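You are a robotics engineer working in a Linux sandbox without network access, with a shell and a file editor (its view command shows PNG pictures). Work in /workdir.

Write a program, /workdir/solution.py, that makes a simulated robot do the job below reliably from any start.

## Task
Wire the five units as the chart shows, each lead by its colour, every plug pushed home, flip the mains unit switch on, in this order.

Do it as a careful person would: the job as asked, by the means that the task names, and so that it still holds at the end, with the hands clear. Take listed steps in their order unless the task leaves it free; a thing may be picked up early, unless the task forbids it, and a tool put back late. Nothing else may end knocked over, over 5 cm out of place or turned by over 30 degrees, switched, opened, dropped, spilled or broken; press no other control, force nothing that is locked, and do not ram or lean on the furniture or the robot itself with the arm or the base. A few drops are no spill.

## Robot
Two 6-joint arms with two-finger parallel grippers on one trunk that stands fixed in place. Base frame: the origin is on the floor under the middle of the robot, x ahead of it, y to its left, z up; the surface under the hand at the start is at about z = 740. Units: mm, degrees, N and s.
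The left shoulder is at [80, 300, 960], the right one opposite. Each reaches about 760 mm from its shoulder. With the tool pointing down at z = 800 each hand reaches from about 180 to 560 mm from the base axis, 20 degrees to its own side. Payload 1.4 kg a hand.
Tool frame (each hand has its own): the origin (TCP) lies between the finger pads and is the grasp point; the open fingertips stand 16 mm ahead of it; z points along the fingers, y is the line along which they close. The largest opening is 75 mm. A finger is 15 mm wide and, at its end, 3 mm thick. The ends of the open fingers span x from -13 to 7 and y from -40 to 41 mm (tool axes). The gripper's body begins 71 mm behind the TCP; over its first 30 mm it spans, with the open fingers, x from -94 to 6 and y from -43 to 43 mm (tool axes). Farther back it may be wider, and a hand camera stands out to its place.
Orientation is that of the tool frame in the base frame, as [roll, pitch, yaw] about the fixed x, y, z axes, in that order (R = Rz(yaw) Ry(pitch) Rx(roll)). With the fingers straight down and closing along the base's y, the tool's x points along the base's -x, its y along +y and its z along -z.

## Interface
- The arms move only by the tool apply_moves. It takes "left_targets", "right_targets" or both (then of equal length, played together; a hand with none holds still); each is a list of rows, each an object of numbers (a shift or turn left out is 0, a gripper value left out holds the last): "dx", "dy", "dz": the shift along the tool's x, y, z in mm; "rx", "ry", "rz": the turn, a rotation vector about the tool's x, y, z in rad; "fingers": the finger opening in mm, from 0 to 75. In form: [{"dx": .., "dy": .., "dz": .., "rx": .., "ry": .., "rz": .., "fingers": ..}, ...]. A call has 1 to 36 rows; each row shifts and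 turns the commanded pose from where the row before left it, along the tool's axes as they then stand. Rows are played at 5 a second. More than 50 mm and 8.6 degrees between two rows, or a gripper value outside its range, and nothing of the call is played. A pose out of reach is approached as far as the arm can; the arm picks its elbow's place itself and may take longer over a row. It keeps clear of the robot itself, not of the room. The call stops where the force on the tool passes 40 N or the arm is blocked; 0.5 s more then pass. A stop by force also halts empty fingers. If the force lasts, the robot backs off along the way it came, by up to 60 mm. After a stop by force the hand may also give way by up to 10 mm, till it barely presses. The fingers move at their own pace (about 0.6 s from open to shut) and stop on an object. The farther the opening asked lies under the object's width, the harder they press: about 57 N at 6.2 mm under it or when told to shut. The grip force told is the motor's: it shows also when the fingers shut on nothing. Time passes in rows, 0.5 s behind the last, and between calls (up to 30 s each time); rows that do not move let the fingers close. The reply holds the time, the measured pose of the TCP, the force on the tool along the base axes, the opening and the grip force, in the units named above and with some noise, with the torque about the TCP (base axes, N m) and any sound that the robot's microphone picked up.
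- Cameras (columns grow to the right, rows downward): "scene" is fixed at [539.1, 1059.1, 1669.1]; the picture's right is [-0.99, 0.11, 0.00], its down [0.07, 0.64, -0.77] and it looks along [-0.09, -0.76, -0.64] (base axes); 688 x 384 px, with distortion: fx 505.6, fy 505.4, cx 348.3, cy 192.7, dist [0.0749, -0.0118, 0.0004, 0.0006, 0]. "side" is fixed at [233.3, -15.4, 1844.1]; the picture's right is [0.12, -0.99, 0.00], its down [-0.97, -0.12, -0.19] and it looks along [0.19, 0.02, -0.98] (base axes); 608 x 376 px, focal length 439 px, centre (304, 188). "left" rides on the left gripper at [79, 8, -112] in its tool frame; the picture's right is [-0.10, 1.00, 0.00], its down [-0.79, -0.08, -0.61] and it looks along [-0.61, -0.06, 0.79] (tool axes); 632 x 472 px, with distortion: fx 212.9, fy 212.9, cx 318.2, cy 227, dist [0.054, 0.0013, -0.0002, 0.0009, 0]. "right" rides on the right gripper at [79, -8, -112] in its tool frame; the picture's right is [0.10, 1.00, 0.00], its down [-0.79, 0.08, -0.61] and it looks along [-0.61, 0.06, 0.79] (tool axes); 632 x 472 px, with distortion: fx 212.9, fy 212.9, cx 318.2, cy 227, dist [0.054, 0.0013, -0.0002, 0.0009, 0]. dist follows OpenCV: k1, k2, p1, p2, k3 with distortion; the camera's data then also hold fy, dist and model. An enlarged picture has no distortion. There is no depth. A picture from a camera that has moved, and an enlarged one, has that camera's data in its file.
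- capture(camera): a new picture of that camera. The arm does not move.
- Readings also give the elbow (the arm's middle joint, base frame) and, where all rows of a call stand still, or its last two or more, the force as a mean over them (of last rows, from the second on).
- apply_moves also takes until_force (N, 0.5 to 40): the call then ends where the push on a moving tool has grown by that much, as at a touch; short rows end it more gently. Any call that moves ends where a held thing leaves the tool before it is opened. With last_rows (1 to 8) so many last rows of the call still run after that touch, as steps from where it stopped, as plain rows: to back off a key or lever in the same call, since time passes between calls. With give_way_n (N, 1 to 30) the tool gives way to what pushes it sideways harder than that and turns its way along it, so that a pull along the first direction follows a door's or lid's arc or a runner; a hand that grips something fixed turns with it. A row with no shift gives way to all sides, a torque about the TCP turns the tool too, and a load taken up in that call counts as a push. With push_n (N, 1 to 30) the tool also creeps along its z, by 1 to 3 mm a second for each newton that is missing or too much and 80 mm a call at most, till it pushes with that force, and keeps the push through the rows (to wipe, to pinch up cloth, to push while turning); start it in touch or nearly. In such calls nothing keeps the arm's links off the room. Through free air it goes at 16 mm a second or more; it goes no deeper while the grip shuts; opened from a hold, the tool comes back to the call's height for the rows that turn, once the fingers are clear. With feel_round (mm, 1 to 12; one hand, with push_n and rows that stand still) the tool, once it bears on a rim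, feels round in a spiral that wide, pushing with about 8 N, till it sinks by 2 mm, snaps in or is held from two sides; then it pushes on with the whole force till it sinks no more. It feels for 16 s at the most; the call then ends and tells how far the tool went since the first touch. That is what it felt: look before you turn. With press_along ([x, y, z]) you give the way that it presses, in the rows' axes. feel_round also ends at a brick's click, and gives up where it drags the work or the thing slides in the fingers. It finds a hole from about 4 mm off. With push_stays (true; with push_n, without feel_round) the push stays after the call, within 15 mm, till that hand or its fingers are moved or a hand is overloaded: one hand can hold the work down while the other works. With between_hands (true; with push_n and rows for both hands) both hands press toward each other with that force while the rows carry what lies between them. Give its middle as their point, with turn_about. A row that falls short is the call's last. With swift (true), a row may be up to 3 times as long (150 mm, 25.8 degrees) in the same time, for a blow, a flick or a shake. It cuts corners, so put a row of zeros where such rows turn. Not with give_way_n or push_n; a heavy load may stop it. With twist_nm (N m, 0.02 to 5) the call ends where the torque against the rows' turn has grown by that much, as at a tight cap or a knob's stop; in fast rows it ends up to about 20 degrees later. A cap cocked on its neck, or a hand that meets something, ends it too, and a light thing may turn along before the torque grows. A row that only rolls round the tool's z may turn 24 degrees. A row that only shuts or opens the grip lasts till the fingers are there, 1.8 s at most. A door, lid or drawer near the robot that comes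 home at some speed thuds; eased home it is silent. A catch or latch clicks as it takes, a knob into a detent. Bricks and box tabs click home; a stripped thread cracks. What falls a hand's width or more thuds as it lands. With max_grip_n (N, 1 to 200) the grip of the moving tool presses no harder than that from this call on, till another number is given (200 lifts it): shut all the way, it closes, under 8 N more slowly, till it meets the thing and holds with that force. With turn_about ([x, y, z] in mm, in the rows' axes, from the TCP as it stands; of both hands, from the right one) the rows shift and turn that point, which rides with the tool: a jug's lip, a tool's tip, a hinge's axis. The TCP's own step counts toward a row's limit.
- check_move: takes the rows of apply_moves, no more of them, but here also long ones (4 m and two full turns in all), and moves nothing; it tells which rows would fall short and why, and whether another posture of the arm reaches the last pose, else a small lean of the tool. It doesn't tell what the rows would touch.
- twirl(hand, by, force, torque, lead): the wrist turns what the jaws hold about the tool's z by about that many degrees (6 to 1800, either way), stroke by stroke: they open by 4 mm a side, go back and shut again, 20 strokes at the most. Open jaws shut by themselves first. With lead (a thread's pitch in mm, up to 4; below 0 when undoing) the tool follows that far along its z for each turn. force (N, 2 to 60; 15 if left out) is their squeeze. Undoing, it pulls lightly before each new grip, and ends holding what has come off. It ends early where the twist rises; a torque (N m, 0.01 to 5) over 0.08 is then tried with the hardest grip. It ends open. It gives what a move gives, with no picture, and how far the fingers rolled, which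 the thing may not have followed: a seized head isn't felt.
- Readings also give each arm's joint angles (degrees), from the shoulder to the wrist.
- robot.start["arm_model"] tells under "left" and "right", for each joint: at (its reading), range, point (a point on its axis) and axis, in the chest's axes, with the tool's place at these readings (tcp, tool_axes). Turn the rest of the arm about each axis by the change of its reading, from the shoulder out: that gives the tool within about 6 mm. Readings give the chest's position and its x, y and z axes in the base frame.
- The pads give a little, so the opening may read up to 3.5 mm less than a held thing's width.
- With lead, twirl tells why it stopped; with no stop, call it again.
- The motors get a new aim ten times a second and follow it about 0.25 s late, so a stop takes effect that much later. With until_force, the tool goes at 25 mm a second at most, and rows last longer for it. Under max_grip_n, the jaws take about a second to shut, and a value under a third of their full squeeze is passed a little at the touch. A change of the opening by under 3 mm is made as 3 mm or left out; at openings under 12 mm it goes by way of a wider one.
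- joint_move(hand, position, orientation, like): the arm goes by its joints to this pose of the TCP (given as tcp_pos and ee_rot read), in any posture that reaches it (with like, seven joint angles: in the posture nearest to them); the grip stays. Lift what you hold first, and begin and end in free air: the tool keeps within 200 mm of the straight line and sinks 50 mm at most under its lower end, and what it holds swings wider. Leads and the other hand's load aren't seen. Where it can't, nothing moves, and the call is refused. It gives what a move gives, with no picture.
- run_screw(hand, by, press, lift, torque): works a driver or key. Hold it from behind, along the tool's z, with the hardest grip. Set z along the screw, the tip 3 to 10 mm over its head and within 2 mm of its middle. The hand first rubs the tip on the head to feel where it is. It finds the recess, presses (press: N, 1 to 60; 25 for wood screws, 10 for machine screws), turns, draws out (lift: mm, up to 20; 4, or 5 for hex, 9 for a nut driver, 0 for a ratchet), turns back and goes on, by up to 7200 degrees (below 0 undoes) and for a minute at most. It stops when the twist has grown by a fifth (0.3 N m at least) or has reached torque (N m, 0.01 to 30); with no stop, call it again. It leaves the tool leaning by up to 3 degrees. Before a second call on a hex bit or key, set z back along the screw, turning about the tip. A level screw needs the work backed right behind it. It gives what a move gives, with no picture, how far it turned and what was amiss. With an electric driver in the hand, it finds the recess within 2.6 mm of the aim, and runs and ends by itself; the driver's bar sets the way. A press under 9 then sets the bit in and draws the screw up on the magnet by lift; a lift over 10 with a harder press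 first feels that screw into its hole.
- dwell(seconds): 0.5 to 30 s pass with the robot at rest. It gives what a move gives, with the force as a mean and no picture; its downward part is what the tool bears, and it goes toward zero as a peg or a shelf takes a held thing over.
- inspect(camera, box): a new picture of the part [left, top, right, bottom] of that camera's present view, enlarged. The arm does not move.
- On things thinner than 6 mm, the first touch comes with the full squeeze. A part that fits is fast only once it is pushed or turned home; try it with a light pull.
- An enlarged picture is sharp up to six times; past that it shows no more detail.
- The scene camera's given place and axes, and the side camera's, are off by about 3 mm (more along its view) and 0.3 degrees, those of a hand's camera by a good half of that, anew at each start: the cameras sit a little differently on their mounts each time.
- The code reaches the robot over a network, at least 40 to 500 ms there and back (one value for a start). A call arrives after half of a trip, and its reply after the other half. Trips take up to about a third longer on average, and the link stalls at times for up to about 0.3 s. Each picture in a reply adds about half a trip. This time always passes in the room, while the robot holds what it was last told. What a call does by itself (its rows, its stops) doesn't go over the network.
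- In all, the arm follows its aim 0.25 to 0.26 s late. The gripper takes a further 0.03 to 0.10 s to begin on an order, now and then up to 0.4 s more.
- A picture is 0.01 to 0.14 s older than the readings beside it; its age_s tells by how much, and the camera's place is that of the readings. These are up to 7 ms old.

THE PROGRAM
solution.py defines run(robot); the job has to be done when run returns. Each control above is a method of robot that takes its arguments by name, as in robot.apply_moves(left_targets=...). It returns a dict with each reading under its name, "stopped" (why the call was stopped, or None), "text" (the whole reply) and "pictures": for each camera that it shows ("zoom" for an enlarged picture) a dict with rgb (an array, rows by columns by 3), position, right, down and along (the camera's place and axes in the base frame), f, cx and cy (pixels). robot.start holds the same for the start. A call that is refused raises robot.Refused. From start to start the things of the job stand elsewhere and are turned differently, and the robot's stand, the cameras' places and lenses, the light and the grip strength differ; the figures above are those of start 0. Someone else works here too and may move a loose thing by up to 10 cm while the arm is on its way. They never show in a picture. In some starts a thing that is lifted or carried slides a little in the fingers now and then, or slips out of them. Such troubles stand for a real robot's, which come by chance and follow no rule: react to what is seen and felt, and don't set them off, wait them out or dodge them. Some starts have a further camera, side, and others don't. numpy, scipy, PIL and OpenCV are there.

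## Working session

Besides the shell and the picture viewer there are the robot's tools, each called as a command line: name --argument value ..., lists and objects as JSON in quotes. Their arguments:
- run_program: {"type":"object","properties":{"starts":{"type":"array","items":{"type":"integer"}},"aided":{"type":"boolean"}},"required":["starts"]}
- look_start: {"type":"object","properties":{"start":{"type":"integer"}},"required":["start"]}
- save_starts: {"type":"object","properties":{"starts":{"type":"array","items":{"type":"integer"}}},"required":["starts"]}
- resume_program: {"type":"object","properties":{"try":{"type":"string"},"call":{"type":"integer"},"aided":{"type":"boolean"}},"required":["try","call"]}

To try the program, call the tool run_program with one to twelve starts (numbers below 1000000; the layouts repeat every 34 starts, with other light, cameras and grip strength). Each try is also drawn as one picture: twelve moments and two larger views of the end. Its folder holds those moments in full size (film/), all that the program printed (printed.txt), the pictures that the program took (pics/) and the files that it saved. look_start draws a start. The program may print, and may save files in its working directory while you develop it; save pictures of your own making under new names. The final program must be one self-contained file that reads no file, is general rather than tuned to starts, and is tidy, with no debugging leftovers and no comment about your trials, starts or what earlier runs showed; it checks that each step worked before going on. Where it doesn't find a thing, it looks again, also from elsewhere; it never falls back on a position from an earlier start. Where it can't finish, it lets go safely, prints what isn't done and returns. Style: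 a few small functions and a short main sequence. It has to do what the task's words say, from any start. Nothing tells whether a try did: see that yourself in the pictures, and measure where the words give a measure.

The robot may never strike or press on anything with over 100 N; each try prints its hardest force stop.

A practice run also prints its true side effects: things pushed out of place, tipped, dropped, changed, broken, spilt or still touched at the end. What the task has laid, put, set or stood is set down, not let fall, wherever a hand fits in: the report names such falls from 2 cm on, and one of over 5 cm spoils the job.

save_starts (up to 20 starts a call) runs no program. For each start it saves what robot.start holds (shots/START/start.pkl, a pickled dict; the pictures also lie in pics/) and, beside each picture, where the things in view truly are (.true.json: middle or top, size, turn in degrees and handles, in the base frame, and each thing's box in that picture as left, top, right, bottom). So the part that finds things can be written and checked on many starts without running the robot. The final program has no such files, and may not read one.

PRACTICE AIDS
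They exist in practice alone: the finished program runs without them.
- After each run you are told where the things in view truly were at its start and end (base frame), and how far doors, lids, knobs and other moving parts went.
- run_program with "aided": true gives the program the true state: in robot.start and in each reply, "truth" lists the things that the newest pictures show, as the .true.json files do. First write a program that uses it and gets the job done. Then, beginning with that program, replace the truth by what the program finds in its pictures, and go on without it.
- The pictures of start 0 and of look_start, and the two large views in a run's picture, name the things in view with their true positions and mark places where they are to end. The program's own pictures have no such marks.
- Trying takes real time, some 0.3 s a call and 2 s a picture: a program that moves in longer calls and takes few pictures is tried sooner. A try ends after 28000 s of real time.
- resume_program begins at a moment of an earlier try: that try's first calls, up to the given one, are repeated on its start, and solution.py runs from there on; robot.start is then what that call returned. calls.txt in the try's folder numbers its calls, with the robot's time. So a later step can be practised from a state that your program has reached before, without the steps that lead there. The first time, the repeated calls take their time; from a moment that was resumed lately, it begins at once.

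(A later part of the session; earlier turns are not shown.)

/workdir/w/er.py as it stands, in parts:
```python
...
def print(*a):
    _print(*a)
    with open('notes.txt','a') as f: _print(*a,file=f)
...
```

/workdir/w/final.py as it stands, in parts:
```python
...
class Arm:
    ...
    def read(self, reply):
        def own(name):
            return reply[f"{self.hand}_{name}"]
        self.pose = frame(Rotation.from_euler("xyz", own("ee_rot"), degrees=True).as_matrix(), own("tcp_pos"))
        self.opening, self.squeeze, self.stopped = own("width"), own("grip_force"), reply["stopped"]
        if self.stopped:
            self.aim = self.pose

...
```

run_program --starts '[136,137,138,139,140,141,142,143,144,145,146,147]' --aided false

```text
start 136: the program ran to its end; ended at 903 s after 434 calls; force stops 0; side effects: none; picture: runs/039_start136/film.png
truly, at the start (base frame, mm): yellow lead middle [439.0, 217.0, 744.0]; yellow plug middle [424.0, 330.0, 747.0], turned 8.0 degrees; yellow plug middle [454.0, 105.0, 747.0], turned -172.0 degrees; green lead middle [457.0, -172.0, 744.0]; green plug middle [455.0, -41.0, 747.0], turned 1.0 degrees; green plug middle [459.0, -303.0, 747.0], turned -179.0 degrees; white lead middle [425.0, 263.0, 743.0]; white plug middle [434.0, 397.0, 747.0], turned -4.0 degrees; white plug middle [416.0, 128.0, 747.0], turned 176.0 degrees; red lead middle [356.0, -87.0, 743.0]; red plug middle [412.0, 35.0, 747.0], turned -25.0 degrees; red plug middle [299.0, -210.0, 747.0], turned 155.0 degrees; blue lead middle [267.0, 116.0, 743.0]; blue plug middle [243.0, 293.0, 747.0], turned 8.0 degrees; blue plug middle [290.0, -60.0, 747.0], turned -172.0 degrees; mains unit switch middle [573.0,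 49.0, 828.0], slid to 0.0 (shut 0.0, open 18.0)
truly, at the end (base frame, mm): yellow lead middle [456.0, 267.0, 774.0]; yellow plug middle [517.0, 320.0, 780.0], turned -90.0 degrees; yellow plug middle [517.0, 234.0, 780.0], turned -90.0 degrees; green lead middle [452.0, -194.0, 775.0]; green plug middle [525.0, -154.0, 780.0], turned -90.0 degrees; green plug middle [525.0, -255.0, 780.0], turned -91.0 degrees; white lead middle [446.0, 121.0, 769.0]; white plug middle [514.0, 190.0, 780.0], turned -90.0 degrees; white plug middle [514.0, 64.0, 779.0], turned -90.0 degrees; red lead middle [447.0, -38.0, 770.0]; red plug middle [514.0, 16.0, 779.0], turned -90.0 degrees; red plug middle [515.0, -110.0, 780.0], turned -90.0 degrees; blue lead middle [435.0, 34.0, 769.0]; blue plug middle [516.0, 146.0, 780.0], turned -89.0 degrees; blue plug middle [516.0, -66.0, 780.0], turned -90.0 degrees; mains unit switch middle [573.0, 31.0, 828.0], slid to 18.0 (shut 0.0, open 18.0)
truly, parts that move: mains unit switch slides from 0 (shut) to 18 (open) mm: 0 at the start, 0 to 18 on the way, 18 at the end
All plugs are home and the switch is on.

start 137: the program ran to its end; ended at 936 s after 481 calls; force stops 0; side effects: none; picture: runs/039_start137/film.png
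truly, at the start (base frame, mm): yellow lead middle [459.0, 217.0, 744.0]; yellow plug middle [475.0, 330.0, 747.0], turned -8.0 degrees; yellow plug middle [444.0, 105.0, 747.0], turned 172.0 degrees; green lead middle [453.0, -217.0, 744.0]; green plug middle [480.0, -88.0, 747.0], turned -12.0 degrees; green plug middle [427.0, -345.0, 747.0], turned 168.0 degrees; white lead middle [389.0, 169.0, 743.0]; white plug middle [373.0, 303.0, 747.0], turned 7.0 degrees; white plug middle [405.0, 36.0, 747.0], turned -173.0 degrees; red lead middle [300.0, -89.0, 743.0]; red plug middle [275.0, 43.0, 747.0], turned 11.0 degrees; red plug middle [324.0, -222.0, 747.0], turned -169.0 degrees; blue lead middle [369.0, 67.0, 743.0]; blue plug middle [328.0, 240.0, 747.0], turned 13.0 degrees; blue plug middle [410.0, -107.0, 747.0], turned -167.0 degrees; mains unit switch middle [573.0, 49.0, 828.0], slid to 0.0 (shut 0.0, open 18.0)
truly, at the end (base frame, mm): yellow lead middle [454.0, 270.0, 772.0]; yellow plug middle [517.0, 320.0, 780.0], turned -90.0 degrees; yellow plug middle [517.0, 234.0, 780.0], turned -90.0 degrees; green lead middle [452.0, -194.0, 774.0]; green plug middle [525.0, -154.0, 780.0], turned -90.0 degrees; green plug middle [525.0, -255.0, 780.0], turned -90.0 degrees; white lead middle [449.0, 117.0, 769.0]; white plug middle [515.0, 190.0, 780.0], turned -90.0 degrees; white plug middle [515.0, 64.0, 780.0], turned -90.0 degrees; red lead middle [447.0, -37.0, 774.0]; red plug middle [515.0, 16.0, 780.0], turned -90.0 degrees; red plug middle [515.0, -110.0, 780.0], turned -90.0 degrees; blue lead middle [437.0, 31.0, 768.0]; blue plug middle [516.0, 145.0, 780.0], turned -88.0 degrees; blue plug middle [516.0, -66.0, 780.0], turned -91.0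 degrees; mains unit switch middle [573.0, 31.0, 828.0], slid to 18.0 (shut 0.0, open 18.0)
truly, parts that move: mains unit switch slides from 0 (shut) to 18 (open) mm: 0 at the start, 0 to 18 on the way, 18 at the end
All plugs are home and the switch is on.

start 138: the program ran to its end; ended at 856 s after 503 calls; force stops 3, the hardest at 52 N; side effects: none; picture: runs/039_start138/film.png
truly, at the start (base frame, mm): yellow lead middle [486.0, 248.0, 744.0]; yellow plug middle [479.0, 361.0, 747.0], turned 4.0 degrees; yellow plug middle [493.0, 134.0, 747.0], turned -176.0 degrees; green lead middle [457.0, -88.0, 744.0]; green plug middle [466.0, 42.0, 747.0], turned -4.0 degrees; green plug middle [448.0, -219.0, 747.0], turned 176.0 degrees; white lead middle [420.0, 115.0, 743.0]; white plug middle [423.0, 250.0, 747.0], turned -1.0 degrees; white plug middle [417.0, -19.0, 747.0], turned 179.0 degrees; red lead middle [380.0, -163.0, 743.0]; red plug middle [365.0, -29.0, 747.0], turned 6.0 degrees; red plug middle [395.0, -296.0, 747.0], turned -174.0 degrees; blue lead middle [290.0, 99.0, 743.0]; blue plug middle [335.0, 272.0, 747.0], turned -14.0 degrees; blue plug middle [246.0, -73.0, 747.0], turned 166.0 degrees; mains unit switch middle [573.0, 49.0, 828.0], slid to 0.0 (shut 0.0, open 18.0)
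truly, at the end (base frame, mm): yellow lead middle [455.0, 269.0, 772.0]; yellow plug middle [517.0, 320.0, 780.0], turned -90.0 degrees; yellow plug middle [517.0, 234.0, 780.0], turned -90.0 degrees; green lead middle [453.0, -193.0, 774.0]; green plug middle [525.0, -154.0, 780.0], turned -90.0 degrees; green plug middle [525.0, -255.0, 780.0], turned -89.0 degrees; white lead middle [449.0, 116.0, 769.0]; white plug middle [515.0, 190.0, 780.0], turned -90.0 degrees; white plug middle [515.0, 64.0, 780.0], turned -90.0 degrees; red lead middle [446.0, -41.0, 769.0]; red plug middle [515.0, 16.0, 780.0], turned -90.0 degrees; red plug middle [515.0, -110.0, 780.0], turned -90.0 degrees; blue lead middle [435.0, 32.0, 769.0]; blue plug middle [516.0, 145.0, 780.0], turned -88.0 degrees; blue plug middle [516.0, -66.0, 780.0], turned -90.0 degrees; mains unit switch middle [573.0, 31.0, 828.0], slid to 18.0 (shut 0.0, open 18.0)
truly, parts that move: mains unit switch slides from 0 (shut) to 18 (open) mm: 0 at the start, 0 to 18 on the way, 18 at the end
white lead: no plug where one was seen
white lead: the fingers did not close on the plug
All plugs are home and the switch is on.

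start 139: the program ran to its end; ended at 935 s after 527 calls; force stops 2, the hardest at 40 N; side effects: none; picture: runs/039_start139/film.png
truly, at the start (base frame, mm): yellow lead middle [460.0, 147.0, 744.0]; yellow plug middle [491.0, 257.0, 747.0], turned -15.0 degrees; yellow plug middle [430.0, 38.0, 747.0], turned 164.0 degrees; green lead middle [472.0, -107.0, 744.0]; green plug middle [479.0, 23.0, 747.0], turned -3.0 degrees; green plug middle [465.0, -238.0, 747.0], turned 177.0 degrees; white lead middle [468.0, 264.0, 744.0]; white plug middle [436.0, 395.0, 747.0], turned 14.0 degrees; white plug middle [500.0, 134.0, 747.0], turned -165.0 degrees; red lead middle [336.0, -180.0, 744.0]; red plug middle [381.0, -53.0, 747.0], turned -20.0 degrees; red plug middle [293.0, -307.0, 747.0], turned 161.0 degrees; blue lead middle [380.0, -34.0, 743.0]; blue plug middle [410.0, 142.0, 747.0], turned -10.0 degrees; blue plug middle [350.0, -209.0, 747.0], turned 170.0 degrees; mains unit switch middle [573.0, 49.0, 828.0], slid to 0.0 (shut 0.0, open 18.0)
truly, at the end (base frame, mm): yellow lead middle [455.0, 269.0, 772.0]; yellow plug middle [517.0, 320.0, 780.0], turned -90.0 degrees; yellow plug middle [517.0, 234.0, 780.0], turned -90.0 degrees; green lead middle [455.0, -191.0, 775.0]; green plug middle [525.0, -154.0, 780.0], turned -90.0 degrees; green plug middle [525.0, -255.0, 780.0], turned -90.0 degrees; white lead middle [483.0, 141.0, 784.0]; white plug middle [514.0, 190.0, 779.0], turned -89.0 degrees; white plug middle [514.0, 65.0, 780.0], turned -92.0 degrees; red lead middle [445.0, -43.0, 771.0]; red plug middle [514.0, 16.0, 779.0], turned -92.0 degrees; red plug middle [514.0, -110.0, 780.0], turned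 -90.0 degrees; blue lead middle [436.0, 32.0, 767.0]; blue plug middle [516.0, 146.0, 780.0], turned -89.0 degrees; blue plug middle [516.0, -66.0, 780.0], turned -89.0 degrees; mains unit switch middle [573.0, 31.0, 828.0], slid to 18.0 (shut 0.0, open 18.0)
truly, parts that move: mains unit switch slides from 0 (shut) to 18 (open) mm: 0 at the start, 0 to 18 on the way, 18 at the end
yellow lead: the plug was held back on its way
All plugs are home and the switch is on.

start 140: the program ran to its end; ended at 1041 s after 490 calls; force stops 0; side effects: none; picture: runs/039_start140/film.png
truly, at the start (base frame, mm): yellow lead middle [433.0, 225.0, 744.0]; yellow plug middle [417.0, 337.0, 747.0], turned 8.0 degrees; yellow plug middle [449.0, 112.0, 747.0], turned -172.0 degrees; green lead middle [462.0, -105.0, 744.0]; green plug middle [445.0, 25.0, 747.0], turned 7.0 degrees; green plug middle [478.0, -235.0, 747.0], turned -173.0 degrees; white lead middle [358.0, 162.0, 743.0]; white plug middle [345.0, 296.0, 747.0], turned 5.0 degrees; white plug middle [371.0, 28.0, 747.0], turned -175.0 degrees; red lead middle [426.0, -242.0, 743.0]; red plug middle [405.0, -109.0, 747.0], turned 9.0 degrees; red plug middle [447.0, -375.0, 747.0], turned -171.0 degrees; blue lead middle [287.0, 70.0, 743.0]; blue plug middle [290.0, 248.0, 747.0], turned -1.0 degrees; blue plug middle [284.0, -108.0, 747.0], turned 179.0 degrees; mains unit switch middle [573.0, 49.0, 828.0], slid to 0.0 (shut 0.0, open 18.0)
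truly, at the end (base frame, mm): yellow lead middle [456.0, 267.0, 774.0]; yellow plug middle [517.0, 320.0, 780.0], turned -90.0 degrees; yellow plug middle [517.0, 234.0, 780.0], turned -90.0 degrees; green lead middle [450.0, -199.0, 772.0]; green plug middle [525.0, -154.0, 780.0], turned -89.0 degrees; green plug middle [525.0, -255.0, 780.0], turned -90.0 degrees; white lead middle [449.0, 117.0, 769.0]; white plug middle [515.0, 190.0, 780.0], turned -90.0 degrees; white plug middle [515.0, 64.0, 780.0], turned -90.0 degrees; red lead middle [446.0, -41.0, 769.0]; red plug middle [514.0, 16.0, 779.0], turned -91.0 degrees; red plug middle [515.0, -110.0, 780.0], turned -90.0 degrees; blue lead middle [439.0, 29.0, 770.0]; blue plug middle [516.0, 146.0, 780.0], turned -90.0 degrees; blue plug middle [516.0, -66.0, 780.0], turned -91.0 degrees; mains unit switch middle [573.0, 31.0, 828.0], slid to 18.0 (shut 0.0, open 18.0)
truly, parts that move: mains unit switch slides from 0 (shut) to 18 (open) mm: 0 at the start, 0 to 18 on the way, 18 at the end
All plugs are home and the switch is on.

start 141: the program ran to its end; ended at 950 s after 530 calls; force stops 1, the hardest at 40 N; side effects: none; picture: runs/039_start141/film.png
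truly, at the start (base frame, mm): yellow lead middle [380.0, 175.0, 744.0]; yellow plug middle [376.0, 289.0, 747.0], turned 2.0 degrees; yellow plug middle [384.0, 62.0, 747.0], turned -178.0 degrees; green lead middle [438.0, -232.0, 744.0]; green plug middle [433.0, -102.0, 747.0], turned 2.0 degrees; green plug middle [443.0, -363.0, 747.0], turned -178.0 degrees; white lead middle [353.0, 260.0, 743.0]; white plug middle [359.0, 395.0, 747.0], turned -2.0 degrees; white plug middle [348.0, 126.0, 747.0], turned 178.0 degrees; red lead middle [247.0, -38.0, 743.0]; red plug middle [236.0, 97.0, 747.0], turned 2.0 degrees; red plug middle [245.0, -172.0, 747.0], turned -178.0 degrees; blue lead middle [228.0, 107.0, 743.0]; blue plug middle [207.0, 283.0, 747.0], turned 7.0 degrees; blue plug middle [249.0, -70.0, 747.0], turned -173.0 degrees; mains unit switch middle [523.0, 49.0, 828.0], slid to 0.0 (shut 0.0, open 18.0)
truly, at the end (base frame, mm): yellow lead middle [406.0, 267.0, 775.0]; yellow plug middle [467.0, 320.0, 780.0], turned -90.0 degrees; yellow plug middle [467.0, 234.0, 780.0], turned -91.0 degrees; green lead middle [403.0, -194.0, 772.0]; green plug middle [475.0, -154.0, 780.0], turned -90.0 degrees; green plug middle [475.0, -255.0, 780.0], turned -90.0 degrees; white lead middle [400.0, 116.0, 769.0]; white plug middle [465.0, 190.0, 780.0], turned -91.0 degrees; white plug middle [465.0, 64.0, 780.0], turned -90.0 degrees; red lead middle [395.0, -41.0, 773.0]; red plug middle [465.0, 16.0, 780.0], turned -90.0 degrees; red plug middle [465.0, -110.0, 780.0], turned -90.0 degrees; blue lead middle [385.0, 34.0, 769.0]; blue plug middle [466.0, 146.0, 780.0], turned -89.0 degrees; blue plug middle [466.0, -66.0, 780.0], turned -90.0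 degrees; mains unit switch middle [523.0, 31.0, 828.0], slid to 18.0 (shut 0.0, open 18.0)
truly, parts that move: mains unit switch slides from 0 (shut) to 18 (open) mm: 0 at the start, 0 to 18 on the way, 18 at the end
All plugs are home and the switch is on.

start 142: the program ran to its end; ended at 893 s after 470 calls; force stops 0; side effects: none; picture: runs/039_start142/film.png
truly, at the start (base frame, mm): yellow lead middle [378.0, 82.0, 744.0]; yellow plug middle [392.0, 195.0, 747.0], turned -7.0 degrees; yellow plug middle [365.0, -31.0, 747.0], turned 173.0 degrees; green lead middle [391.0, -252.0, 744.0]; green plug middle [368.0, -124.0, 747.0], turned 10.0 degrees; green plug middle [414.0, -382.0, 747.0], turned -170.0 degrees; white lead middle [316.0, 84.0, 743.0]; white plug middle [314.0, 218.0, 747.0], turned 1.0 degrees; white plug middle [317.0, -51.0, 747.0], turned -179.0 degrees; red lead middle [264.0, -201.0, 747.0]; red plug middle [221.0, -72.0, 747.0], turned 15.0 degrees; red plug middle [289.0, -332.0, 747.0], turned -165.0 degrees; blue lead middle [266.0, -33.0, 743.0]; blue plug middle [269.0, 145.0, 747.0], turned -1.0 degrees; blue plug middle [263.0, -211.0, 747.0], turned 179.0 degrees; mains unit switch middle [523.0, -51.0, 828.0], slid to 0.0 (shut 0.0, open 18.0)
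truly, at the end (base frame, mm): yellow lead middle [406.0, 167.0, 774.0]; yellow plug middle [467.0, 220.0, 780.0], turned -90.0 degrees; yellow plug middle [467.0, 134.0, 780.0], turned -90.0 degrees; green lead middle [400.0, -298.0, 772.0]; green plug middle [475.0, -254.0, 780.0], turned -90.0 degrees; green plug middle [475.0, -355.0, 780.0], turned -90.0 degrees; white lead middle [398.0, 18.0, 770.0]; white plug middle [464.0, 90.0, 780.0], turned -90.0 degrees; white plug middle [465.0, -36.0, 780.0], turned -90.0 degrees; red lead middle [404.0, -134.0, 777.0]; red plug middle [465.0, -84.0, 780.0], turned -92.0 degrees; red plug middle [464.0, -210.0, 780.0], turned -89.0 degrees; blue lead middle [385.0, -66.0, 770.0]; blue plug middle [466.0, 46.0, 780.0], turned -90.0 degrees; blue plug middle [466.0, -166.0, 780.0], turned -90.0 degrees; mains unit switch middle [523.0, -69.0, 828.0], slid to 18.0 (shut 0.0, open 18.0)
truly, parts that move: mains unit switch slides from 0 (shut) to 18 (open) mm: 0 at the start, 0 to 18 on the way, 18 at the end
All plugs are home and the switch is on.

start 143: the program ran to its end; ended at 983 s after 508 calls; force stops 1, the hardest at 61 N; side effects: none; picture: runs/039_start143/film.png
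truly, at the start (base frame, mm): yellow lead middle [438.0, 187.0, 744.0]; yellow plug middle [436.0, 301.0, 747.0], turned -2.0 degrees; yellow plug middle [443.0, 72.0, 747.0], turned -179.0 degrees; green lead middle [460.0, -147.0, 745.0]; green plug middle [451.0, -16.0, 747.0], turned 5.0 degrees; green plug middle [463.0, -277.0, 747.0], turned 179.0 degrees; white lead middle [456.0, 253.0, 743.0]; white plug middle [430.0, 385.0, 747.0], turned 10.0 degrees; white plug middle [480.0, 120.0, 747.0], turned -171.0 degrees; red lead middle [465.0, -171.0, 743.0]; red plug middle [516.0, -45.0, 747.0], turned -17.0 degrees; red plug middle [410.0, -295.0, 747.0], turned 160.0 degrees; blue lead middle [284.0, 26.0, 743.0]; blue plug middle [296.0, 204.0, 747.0], turned -4.0 degrees; blue plug middle [271.0, -152.0, 747.0], turned 176.0 degrees; mains unit switch middle [573.0, 49.0, 828.0], slid to 0.0 (shut 0.0, open 18.0)
truly, at the end (base frame, mm): yellow lead middle [456.0, 268.0, 775.0]; yellow plug middle [517.0, 320.0, 780.0], turned -90.0 degrees; yellow plug middle [517.0, 234.0, 780.0], turned -90.0 degrees; green lead middle [451.0, -198.0, 773.0]; green plug middle [525.0, -154.0, 780.0], turned -90.0 degrees; green plug middle [525.0, -255.0, 780.0], turned -90.0 degrees; white lead middle [449.0, 117.0, 770.0]; white plug middle [514.0, 190.0, 780.0], turned -91.0 degrees; white plug middle [515.0, 64.0, 780.0], turned -90.0 degrees; red lead middle [447.0, -38.0, 771.0]; red plug middle [515.0, 16.0, 780.0], turned -90.0 degrees; red plug middle [514.0, -110.0, 780.0], turned -90.0 degrees; blue lead middle [435.0, 32.0, 770.0]; blue plug middle [516.0, 145.0, 780.0], turned -88.0 degrees; blue plug middle [516.0, -66.0, 780.0], turned -89.0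 degrees; mains unit switch middle [573.0, 31.0, 828.0], slid to 18.0 (shut 0.0, open 18.0)
truly, parts that move: mains unit switch slides from 0 (shut) to 18 (open) mm: 0 at the start, 0 to 18 on the way, 18 at the end
yellow lead: no plug where one was seen
All plugs are home and the switch is on.

start 144: the program ran to its end; ended at 826 s after 499 calls; force stops 0; side effects: none; picture: runs/039_start144/film.png
truly, at the start (base frame, mm): yellow lead middle [417.0, 218.0, 744.0]; yellow plug middle [433.0, 330.0, 747.0], turned -9.0 degrees; yellow plug middle [405.0, 105.0, 747.0], turned 175.0 degrees; green lead middle [410.0, -164.0, 750.0]; green plug middle [431.0, -36.0, 747.0], turned -9.0 degrees; green plug middle [390.0, -294.0, 747.0], turned 171.0 degrees; white lead middle [322.0, 249.0, 743.0]; white plug middle [332.0, 384.0, 747.0], turned -4.0 degrees; white plug middle [312.0, 115.0, 747.0], turned 176.0 degrees; red lead middle [276.0, -116.0, 743.0]; red plug middle [229.0, 10.0, 747.0], turned 21.0 degrees; red plug middle [324.0, -243.0, 747.0], turned -159.0 degrees; blue lead middle [387.0, 54.0, 743.0]; blue plug middle [363.0, 231.0, 747.0], turned 8.0 degrees; blue plug middle [411.0, -122.0, 747.0], turned -172.0 degrees; mains unit switch middle [523.0, 49.0, 828.0], slid to 0.0 (shut 0.0, open 18.0)
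truly, at the end (base frame, mm): yellow lead middle [405.0, 270.0, 770.0]; yellow plug middle [467.0, 320.0, 780.0], turned -90.0 degrees; yellow plug middle [467.0, 234.0, 780.0], turned -90.0 degrees; green lead middle [402.0, -194.0, 782.0]; green plug middle [475.0, -154.0, 780.0], turned -90.0 degrees; green plug middle [475.0, -255.0, 780.0], turned -90.0 degrees; white lead middle [396.0, 121.0, 772.0]; white plug middle [464.0, 190.0, 780.0], turned -90.0 degrees; white plug middle [465.0, 64.0, 780.0], turned -90.0 degrees; red lead middle [395.0, -41.0, 770.0]; red plug middle [465.0, 16.0, 780.0], turned -90.0 degrees; red plug middle [464.0, -110.0, 780.0], turned -90.0 degrees; blue lead middle [416.0, 23.0, 764.0]; blue plug middle [466.0, 145.0, 780.0], turned -88.0 degrees; blue plug middle [466.0, -66.0, 780.0], turned -90.0 degrees; mains unit switch middle [523.0, 31.0, 828.0], slid to 18.0 (shut 0.0, open 18.0)
truly, parts that move: mains unit switch slides from 0 (shut) to 18 (open) mm: 0 at the start, 0 to 18 on the way, 18 at the end
red lead: the plug was not seen to lie well in the fingers
All plugs are home and the switch is on.

start 145: the program ran to its end; ended at 1194 s after 572 calls; force stops 2, the hardest at 40 N; side effects: none; picture: runs/039_start145/film.png
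truly, at the start (base frame, mm): yellow lead middle [465.0, 189.0, 744.0]; yellow plug middle [460.0, 303.0, 747.0], turned 3.0 degrees; yellow plug middle [470.0, 76.0, 747.0], turned -177.0 degrees; green lead middle [443.0, -148.0, 744.0]; green plug middle [444.0, -18.0, 747.0], turned 0.0 degrees; green plug middle [443.0, -279.0, 747.0], turned 180.0 degrees; white lead middle [380.0, 171.0, 743.0]; white plug middle [360.0, 304.0, 747.0], turned 8.0 degrees; white plug middle [399.0, 37.0, 747.0], turned -172.0 degrees; red lead middle [277.0, -65.0, 743.0]; red plug middle [243.0, 65.0, 747.0], turned 16.0 degrees; red plug middle [317.0, -194.0, 747.0], turned -164.0 degrees; blue lead middle [276.0, 114.0, 743.0]; blue plug middle [257.0, 291.0, 747.0], turned 6.0 degrees; blue plug middle [295.0, -63.0, 747.0], turned -174.0 degrees; mains unit switch middle [573.0, 49.0, 828.0], slid to 0.0 (shut 0.0, open 18.0)
truly, at the end (base frame, mm): yellow lead middle [456.0, 267.0, 774.0]; yellow plug middle [517.0, 320.0, 780.0], turned -90.0 degrees; yellow plug middle [517.0, 234.0, 780.0], turned -90.0 degrees; green lead middle [453.0, -194.0, 774.0]; green plug middle [525.0, -154.0, 780.0], turned -90.0 degrees; green plug middle [525.0, -255.0, 780.0], turned -90.0 degrees; white lead middle [449.0, 118.0, 768.0]; white plug middle [514.0, 190.0, 780.0], turned -90.0 degrees; white plug middle [515.0, 64.0, 780.0], turned -90.0 degrees; red lead middle [446.0, -40.0, 769.0]; red plug middle [515.0, 16.0, 780.0], turned -90.0 degrees; red plug middle [514.0, -110.0, 780.0], turned -91.0 degrees; blue lead middle [441.0, 39.0, 761.0]; blue plug middle [516.0, 146.0, 781.0], turned -90.0 degrees; blue plug middle [516.0, -66.0, 780.0], turned -88.0 degrees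; mains unit switch middle [573.0, 31.0, 828.0], slid to 18.0 (shut 0.0, open 18.0)
truly, parts that move: mains unit switch slides from 0 (shut) to 18 (open) mm: 0 at the start, 0 to 18 on the way, 18 at the end
blue lead: the plug was not seen to lie well in the fingers
PULSE socket: the plug is not home
All plugs are home and the switch is on.

start 146: the program ran to its end; ended at 956 s after 567 calls; force stops 1, the hardest at 40 N; side effects: none; picture: runs/039_start146/film.png
truly, at the start (base frame, mm): yellow lead middle [394.0, 181.0, 744.0]; yellow plug middle [381.0, 294.0, 747.0], turned 7.0 degrees; yellow plug middle [408.0, 68.0, 747.0], turned -173.0 degrees; green lead middle [383.0, -46.0, 744.0]; green plug middle [373.0, 84.0, 747.0], turned 4.0 degrees; green plug middle [392.0, -177.0, 747.0], turned -176.0 degrees; white lead middle [338.0, 300.0, 743.0]; white plug middle [353.0, 434.0, 747.0], turned -7.0 degrees; white plug middle [322.0, 166.0, 747.0], turned 173.0 degrees; red lead middle [331.0, -146.0, 743.0]; red plug middle [341.0, -11.0, 747.0], turned -5.0 degrees; red plug middle [320.0, -280.0, 747.0], turned 175.0 degrees; blue lead middle [236.0, 95.0, 743.0]; blue plug middle [204.0, 271.0, 747.0], turned 10.0 degrees; blue plug middle [267.0, -80.0, 747.0], turned -170.0 degrees; mains unit switch middle [523.0, 49.0, 828.0], slid to 0.0 (shut 0.0, open 18.0)
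truly, at the end (base frame, mm): yellow lead middle [405.0, 269.0, 771.0]; yellow plug middle [467.0, 320.0, 780.0], turned -90.0 degrees; yellow plug middle [466.0, 234.0, 779.0], turned -90.0 degrees; green lead middle [403.0, -193.0, 775.0]; green plug middle [475.0, -154.0, 780.0], turned -90.0 degrees; green plug middle [475.0, -255.0, 780.0], turned -90.0 degrees; white lead middle [396.0, 129.0, 772.0]; white plug middle [465.0, 190.0, 780.0], turned 90.0 degrees; white plug middle [464.0, 64.0, 779.0], turned 92.0 degrees; red lead middle [397.0, -37.0, 771.0]; red plug middle [464.0, 16.0, 780.0], turned -90.0 degrees; red plug middle [464.0, -110.0, 780.0], turned -90.0 degrees; blue lead middle [385.0, 34.0, 773.0]; blue plug middle [466.0, 146.0, 781.0], turned -90.0 degrees; blue plug middle [466.0, -66.0, 780.0], turned -90.0 degrees; mains unit switch middle [523.0, 31.0, 828.0], slid to 18.0 (shut 0.0, open 18.0)
truly, parts that move: mains unit switch slides from 0 (shut) to 18 (open) mm: 0 at the start, 0 to 18 on the way, 18 at the end
white lead: the fingers did not close on the plug
white lead: the fingers did not close on the plug
All plugs are home and the switch is on.

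start 147: the program ran to its end; ended at 790 s after 474 calls; force stops 0; side effects: none; picture: runs/039_start147/film.png
truly, at the start (base frame, mm): yellow lead middle [389.0, 161.0, 749.0]; yellow plug middle [338.0, 264.0, 747.0], turned -153.0 degrees; yellow plug middle [430.0, 55.0, 747.0], turned 21.0 degrees; green lead middle [467.0, -180.0, 744.0]; green plug middle [484.0, -51.0, 747.0], turned -8.0 degrees; green plug middle [450.0, -310.0, 747.0], turned 172.0 degrees; white lead middle [407.0, 232.0, 743.0]; white plug middle [440.0, 362.0, 747.0], turned -13.0 degrees; white plug middle [378.0, 101.0, 747.0], turned 171.0 degrees; red lead middle [278.0, -67.0, 743.0]; red plug middle [298.0, 66.0, 747.0], turned -9.0 degrees; red plug middle [258.0, -200.0, 747.0], turned 171.0 degrees; blue lead middle [322.0, 3.0, 743.0]; blue plug middle [312.0, 181.0, 747.0], turned 3.0 degrees; blue plug middle [332.0, -175.0, 747.0], turned -177.0 degrees; mains unit switch middle [573.0, 49.0, 828.0], slid to 0.0 (shut 0.0, open 18.0)
truly, at the end (base frame, mm): yellow lead middle [453.0, 282.0, 779.0]; yellow plug middle [517.0, 320.0, 780.0], turned 90.0 degrees; yellow plug middle [517.0, 234.0, 780.0], turned 90.0 degrees; green lead middle [452.0, -194.0, 775.0]; green plug middle [525.0, -154.0, 780.0], turned -90.0 degrees; green plug middle [525.0, -255.0, 780.0], turned -90.0 degrees; white lead middle [446.0, 121.0, 770.0]; white plug middle [514.0, 190.0, 780.0], turned -90.0 degrees; white plug middle [514.0, 64.0, 780.0], turned -90.0 degrees; red lead middle [447.0, -38.0, 773.0]; red plug middle [515.0, 16.0, 780.0], turned -90.0 degrees; red plug middle [515.0, -110.0, 780.0], turned -90.0 degrees; blue lead middle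 [437.0, 31.0, 770.0]; blue plug middle [516.0, 146.0, 780.0], turned -89.0 degrees; blue plug middle [516.0, -66.0, 780.0], turned -90.0 degrees; mains unit switch middle [573.0, 31.0, 828.0], slid to 18.0 (shut 0.0, open 18.0)
truly, parts that move: mains unit switch slides from 0 (shut) to 18 (open) mm: 0 at the start, 0 to 18 on the way, 18 at the end
All plugs are home and the switch is on.
```

```bash
cd /workdir && md5sum solution.py runs/039_start1*/solution.py | cut -c1-32 | uniq -c; grep -n "trial" solution.py; python3 - <<'EOF'
import glob,cv2,numpy as np
ims=[]
for d in sorted(glob.glob('/workdir/runs/039_start*')):
    im=cv2.imread(d+'/film.png'); im=im[600:,640:]
    im=cv2.resize((255*(im/255)**.75).astype(np.uint8),(520,325),interpolation=cv2.INTER_AREA)
    cv2.putText(im,d[-3:],(3,16),0,.6,(0,255,255),2); ims.append(im)
cv2.imwrite('/workdir/w/m.png',np.vstack([np.hstack(ims[i:i+3]) for i in range(0,12,3)]))
EOF
```

```text
     13 7cb14000557b4c1dc24e5957beedf5e6
195:        def misfit(trial):
196:            return np.concatenate([(view.project(apply(trial, edges)).mean(1) * normal).sum(1) - goal
```

View /workdir/w/m.png

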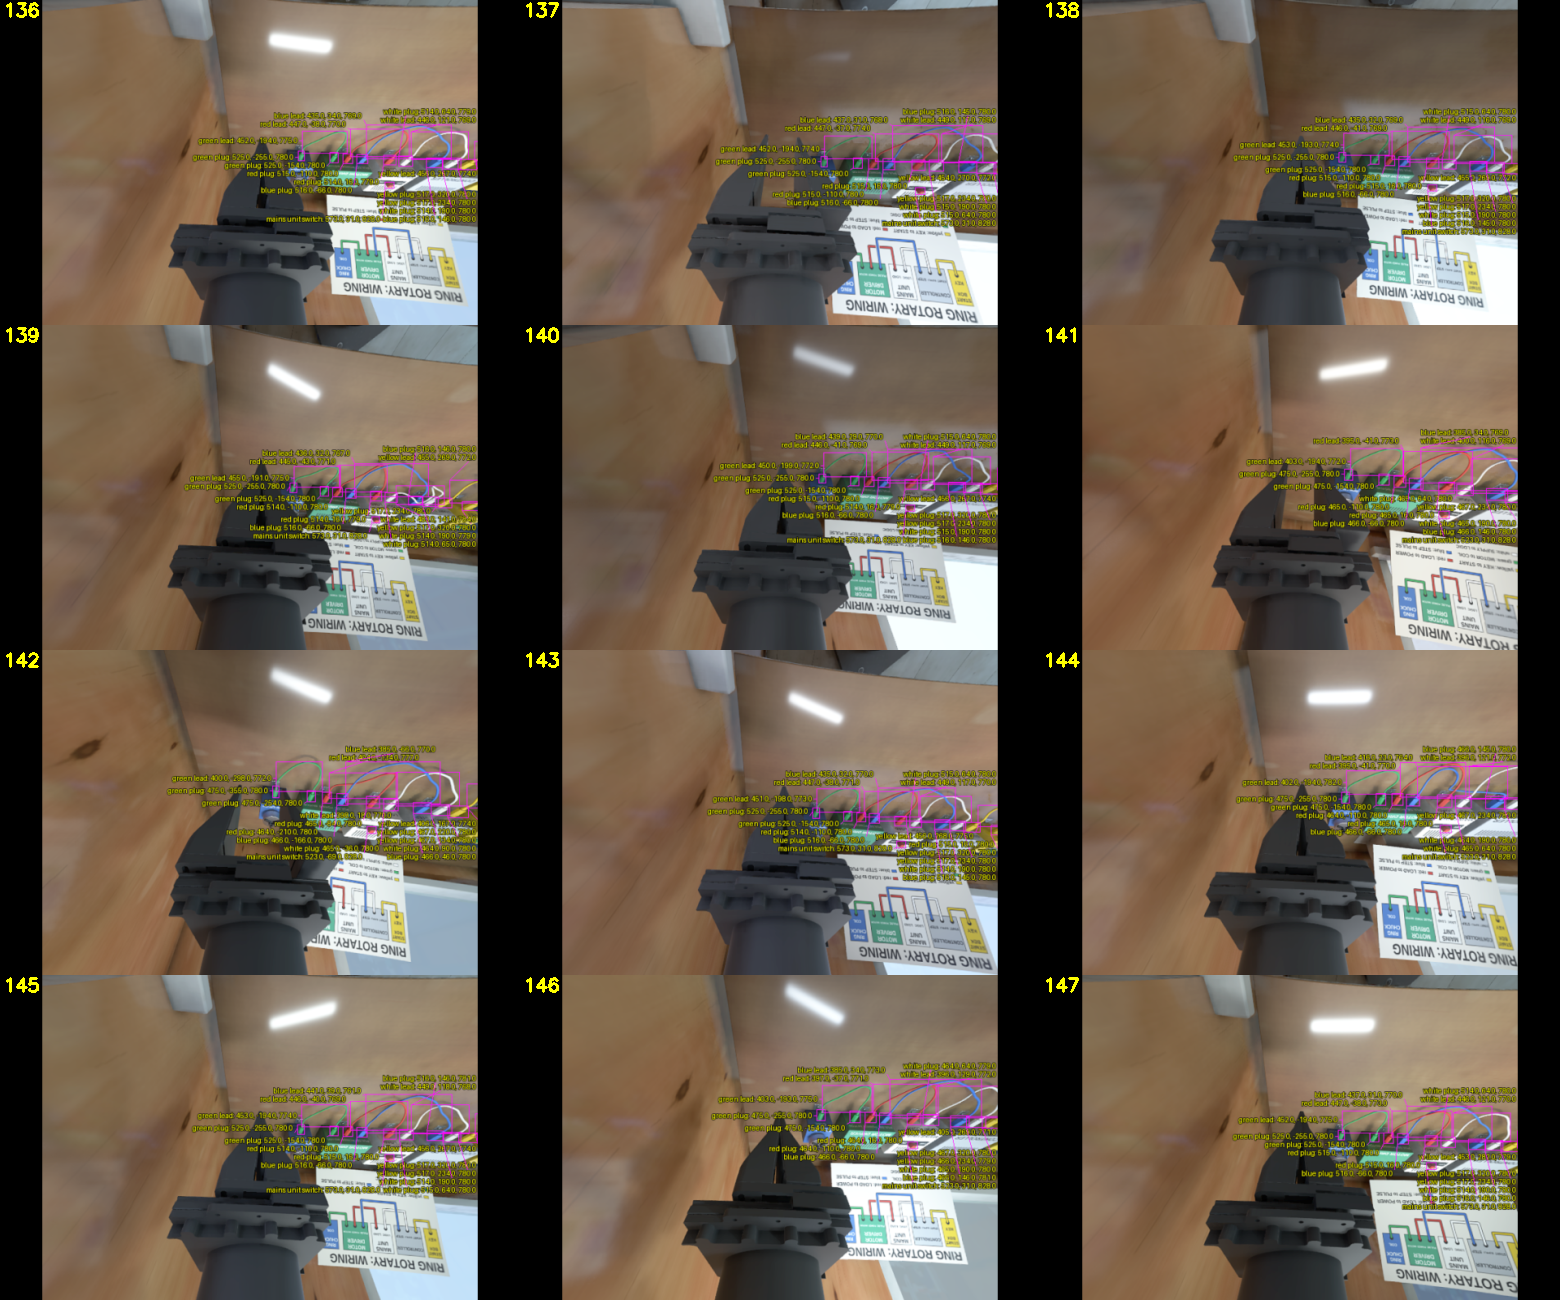

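View /workdir/runs/039_start145/film.png

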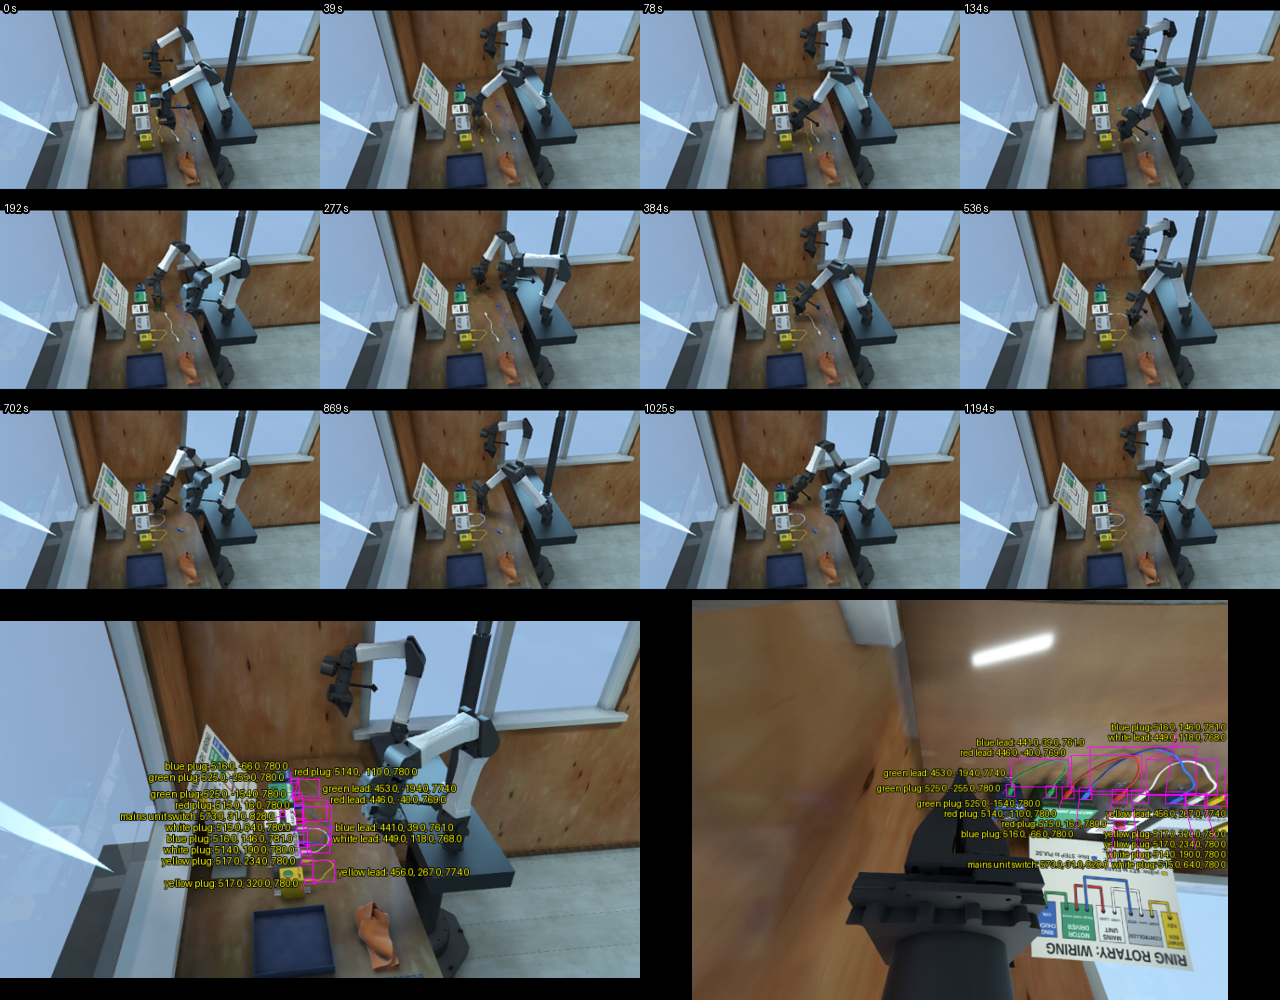

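```bash
cd /workdir && md5sum solution.py w/final.py && python3 -c "import ast;ast.parse(open('solution.py').read());print('parses')" && wc -l solution.py && grep -nE "open\(|truth|pickle|imwrite|\.save\(" solution.py; echo checked
```

```text
7cb14000557b4c1dc24e5957beedf5e6  solution.py
7cb14000557b4c1dc24e5957beedf5e6  w/final.py
parses
1470 solution.py
checked
```

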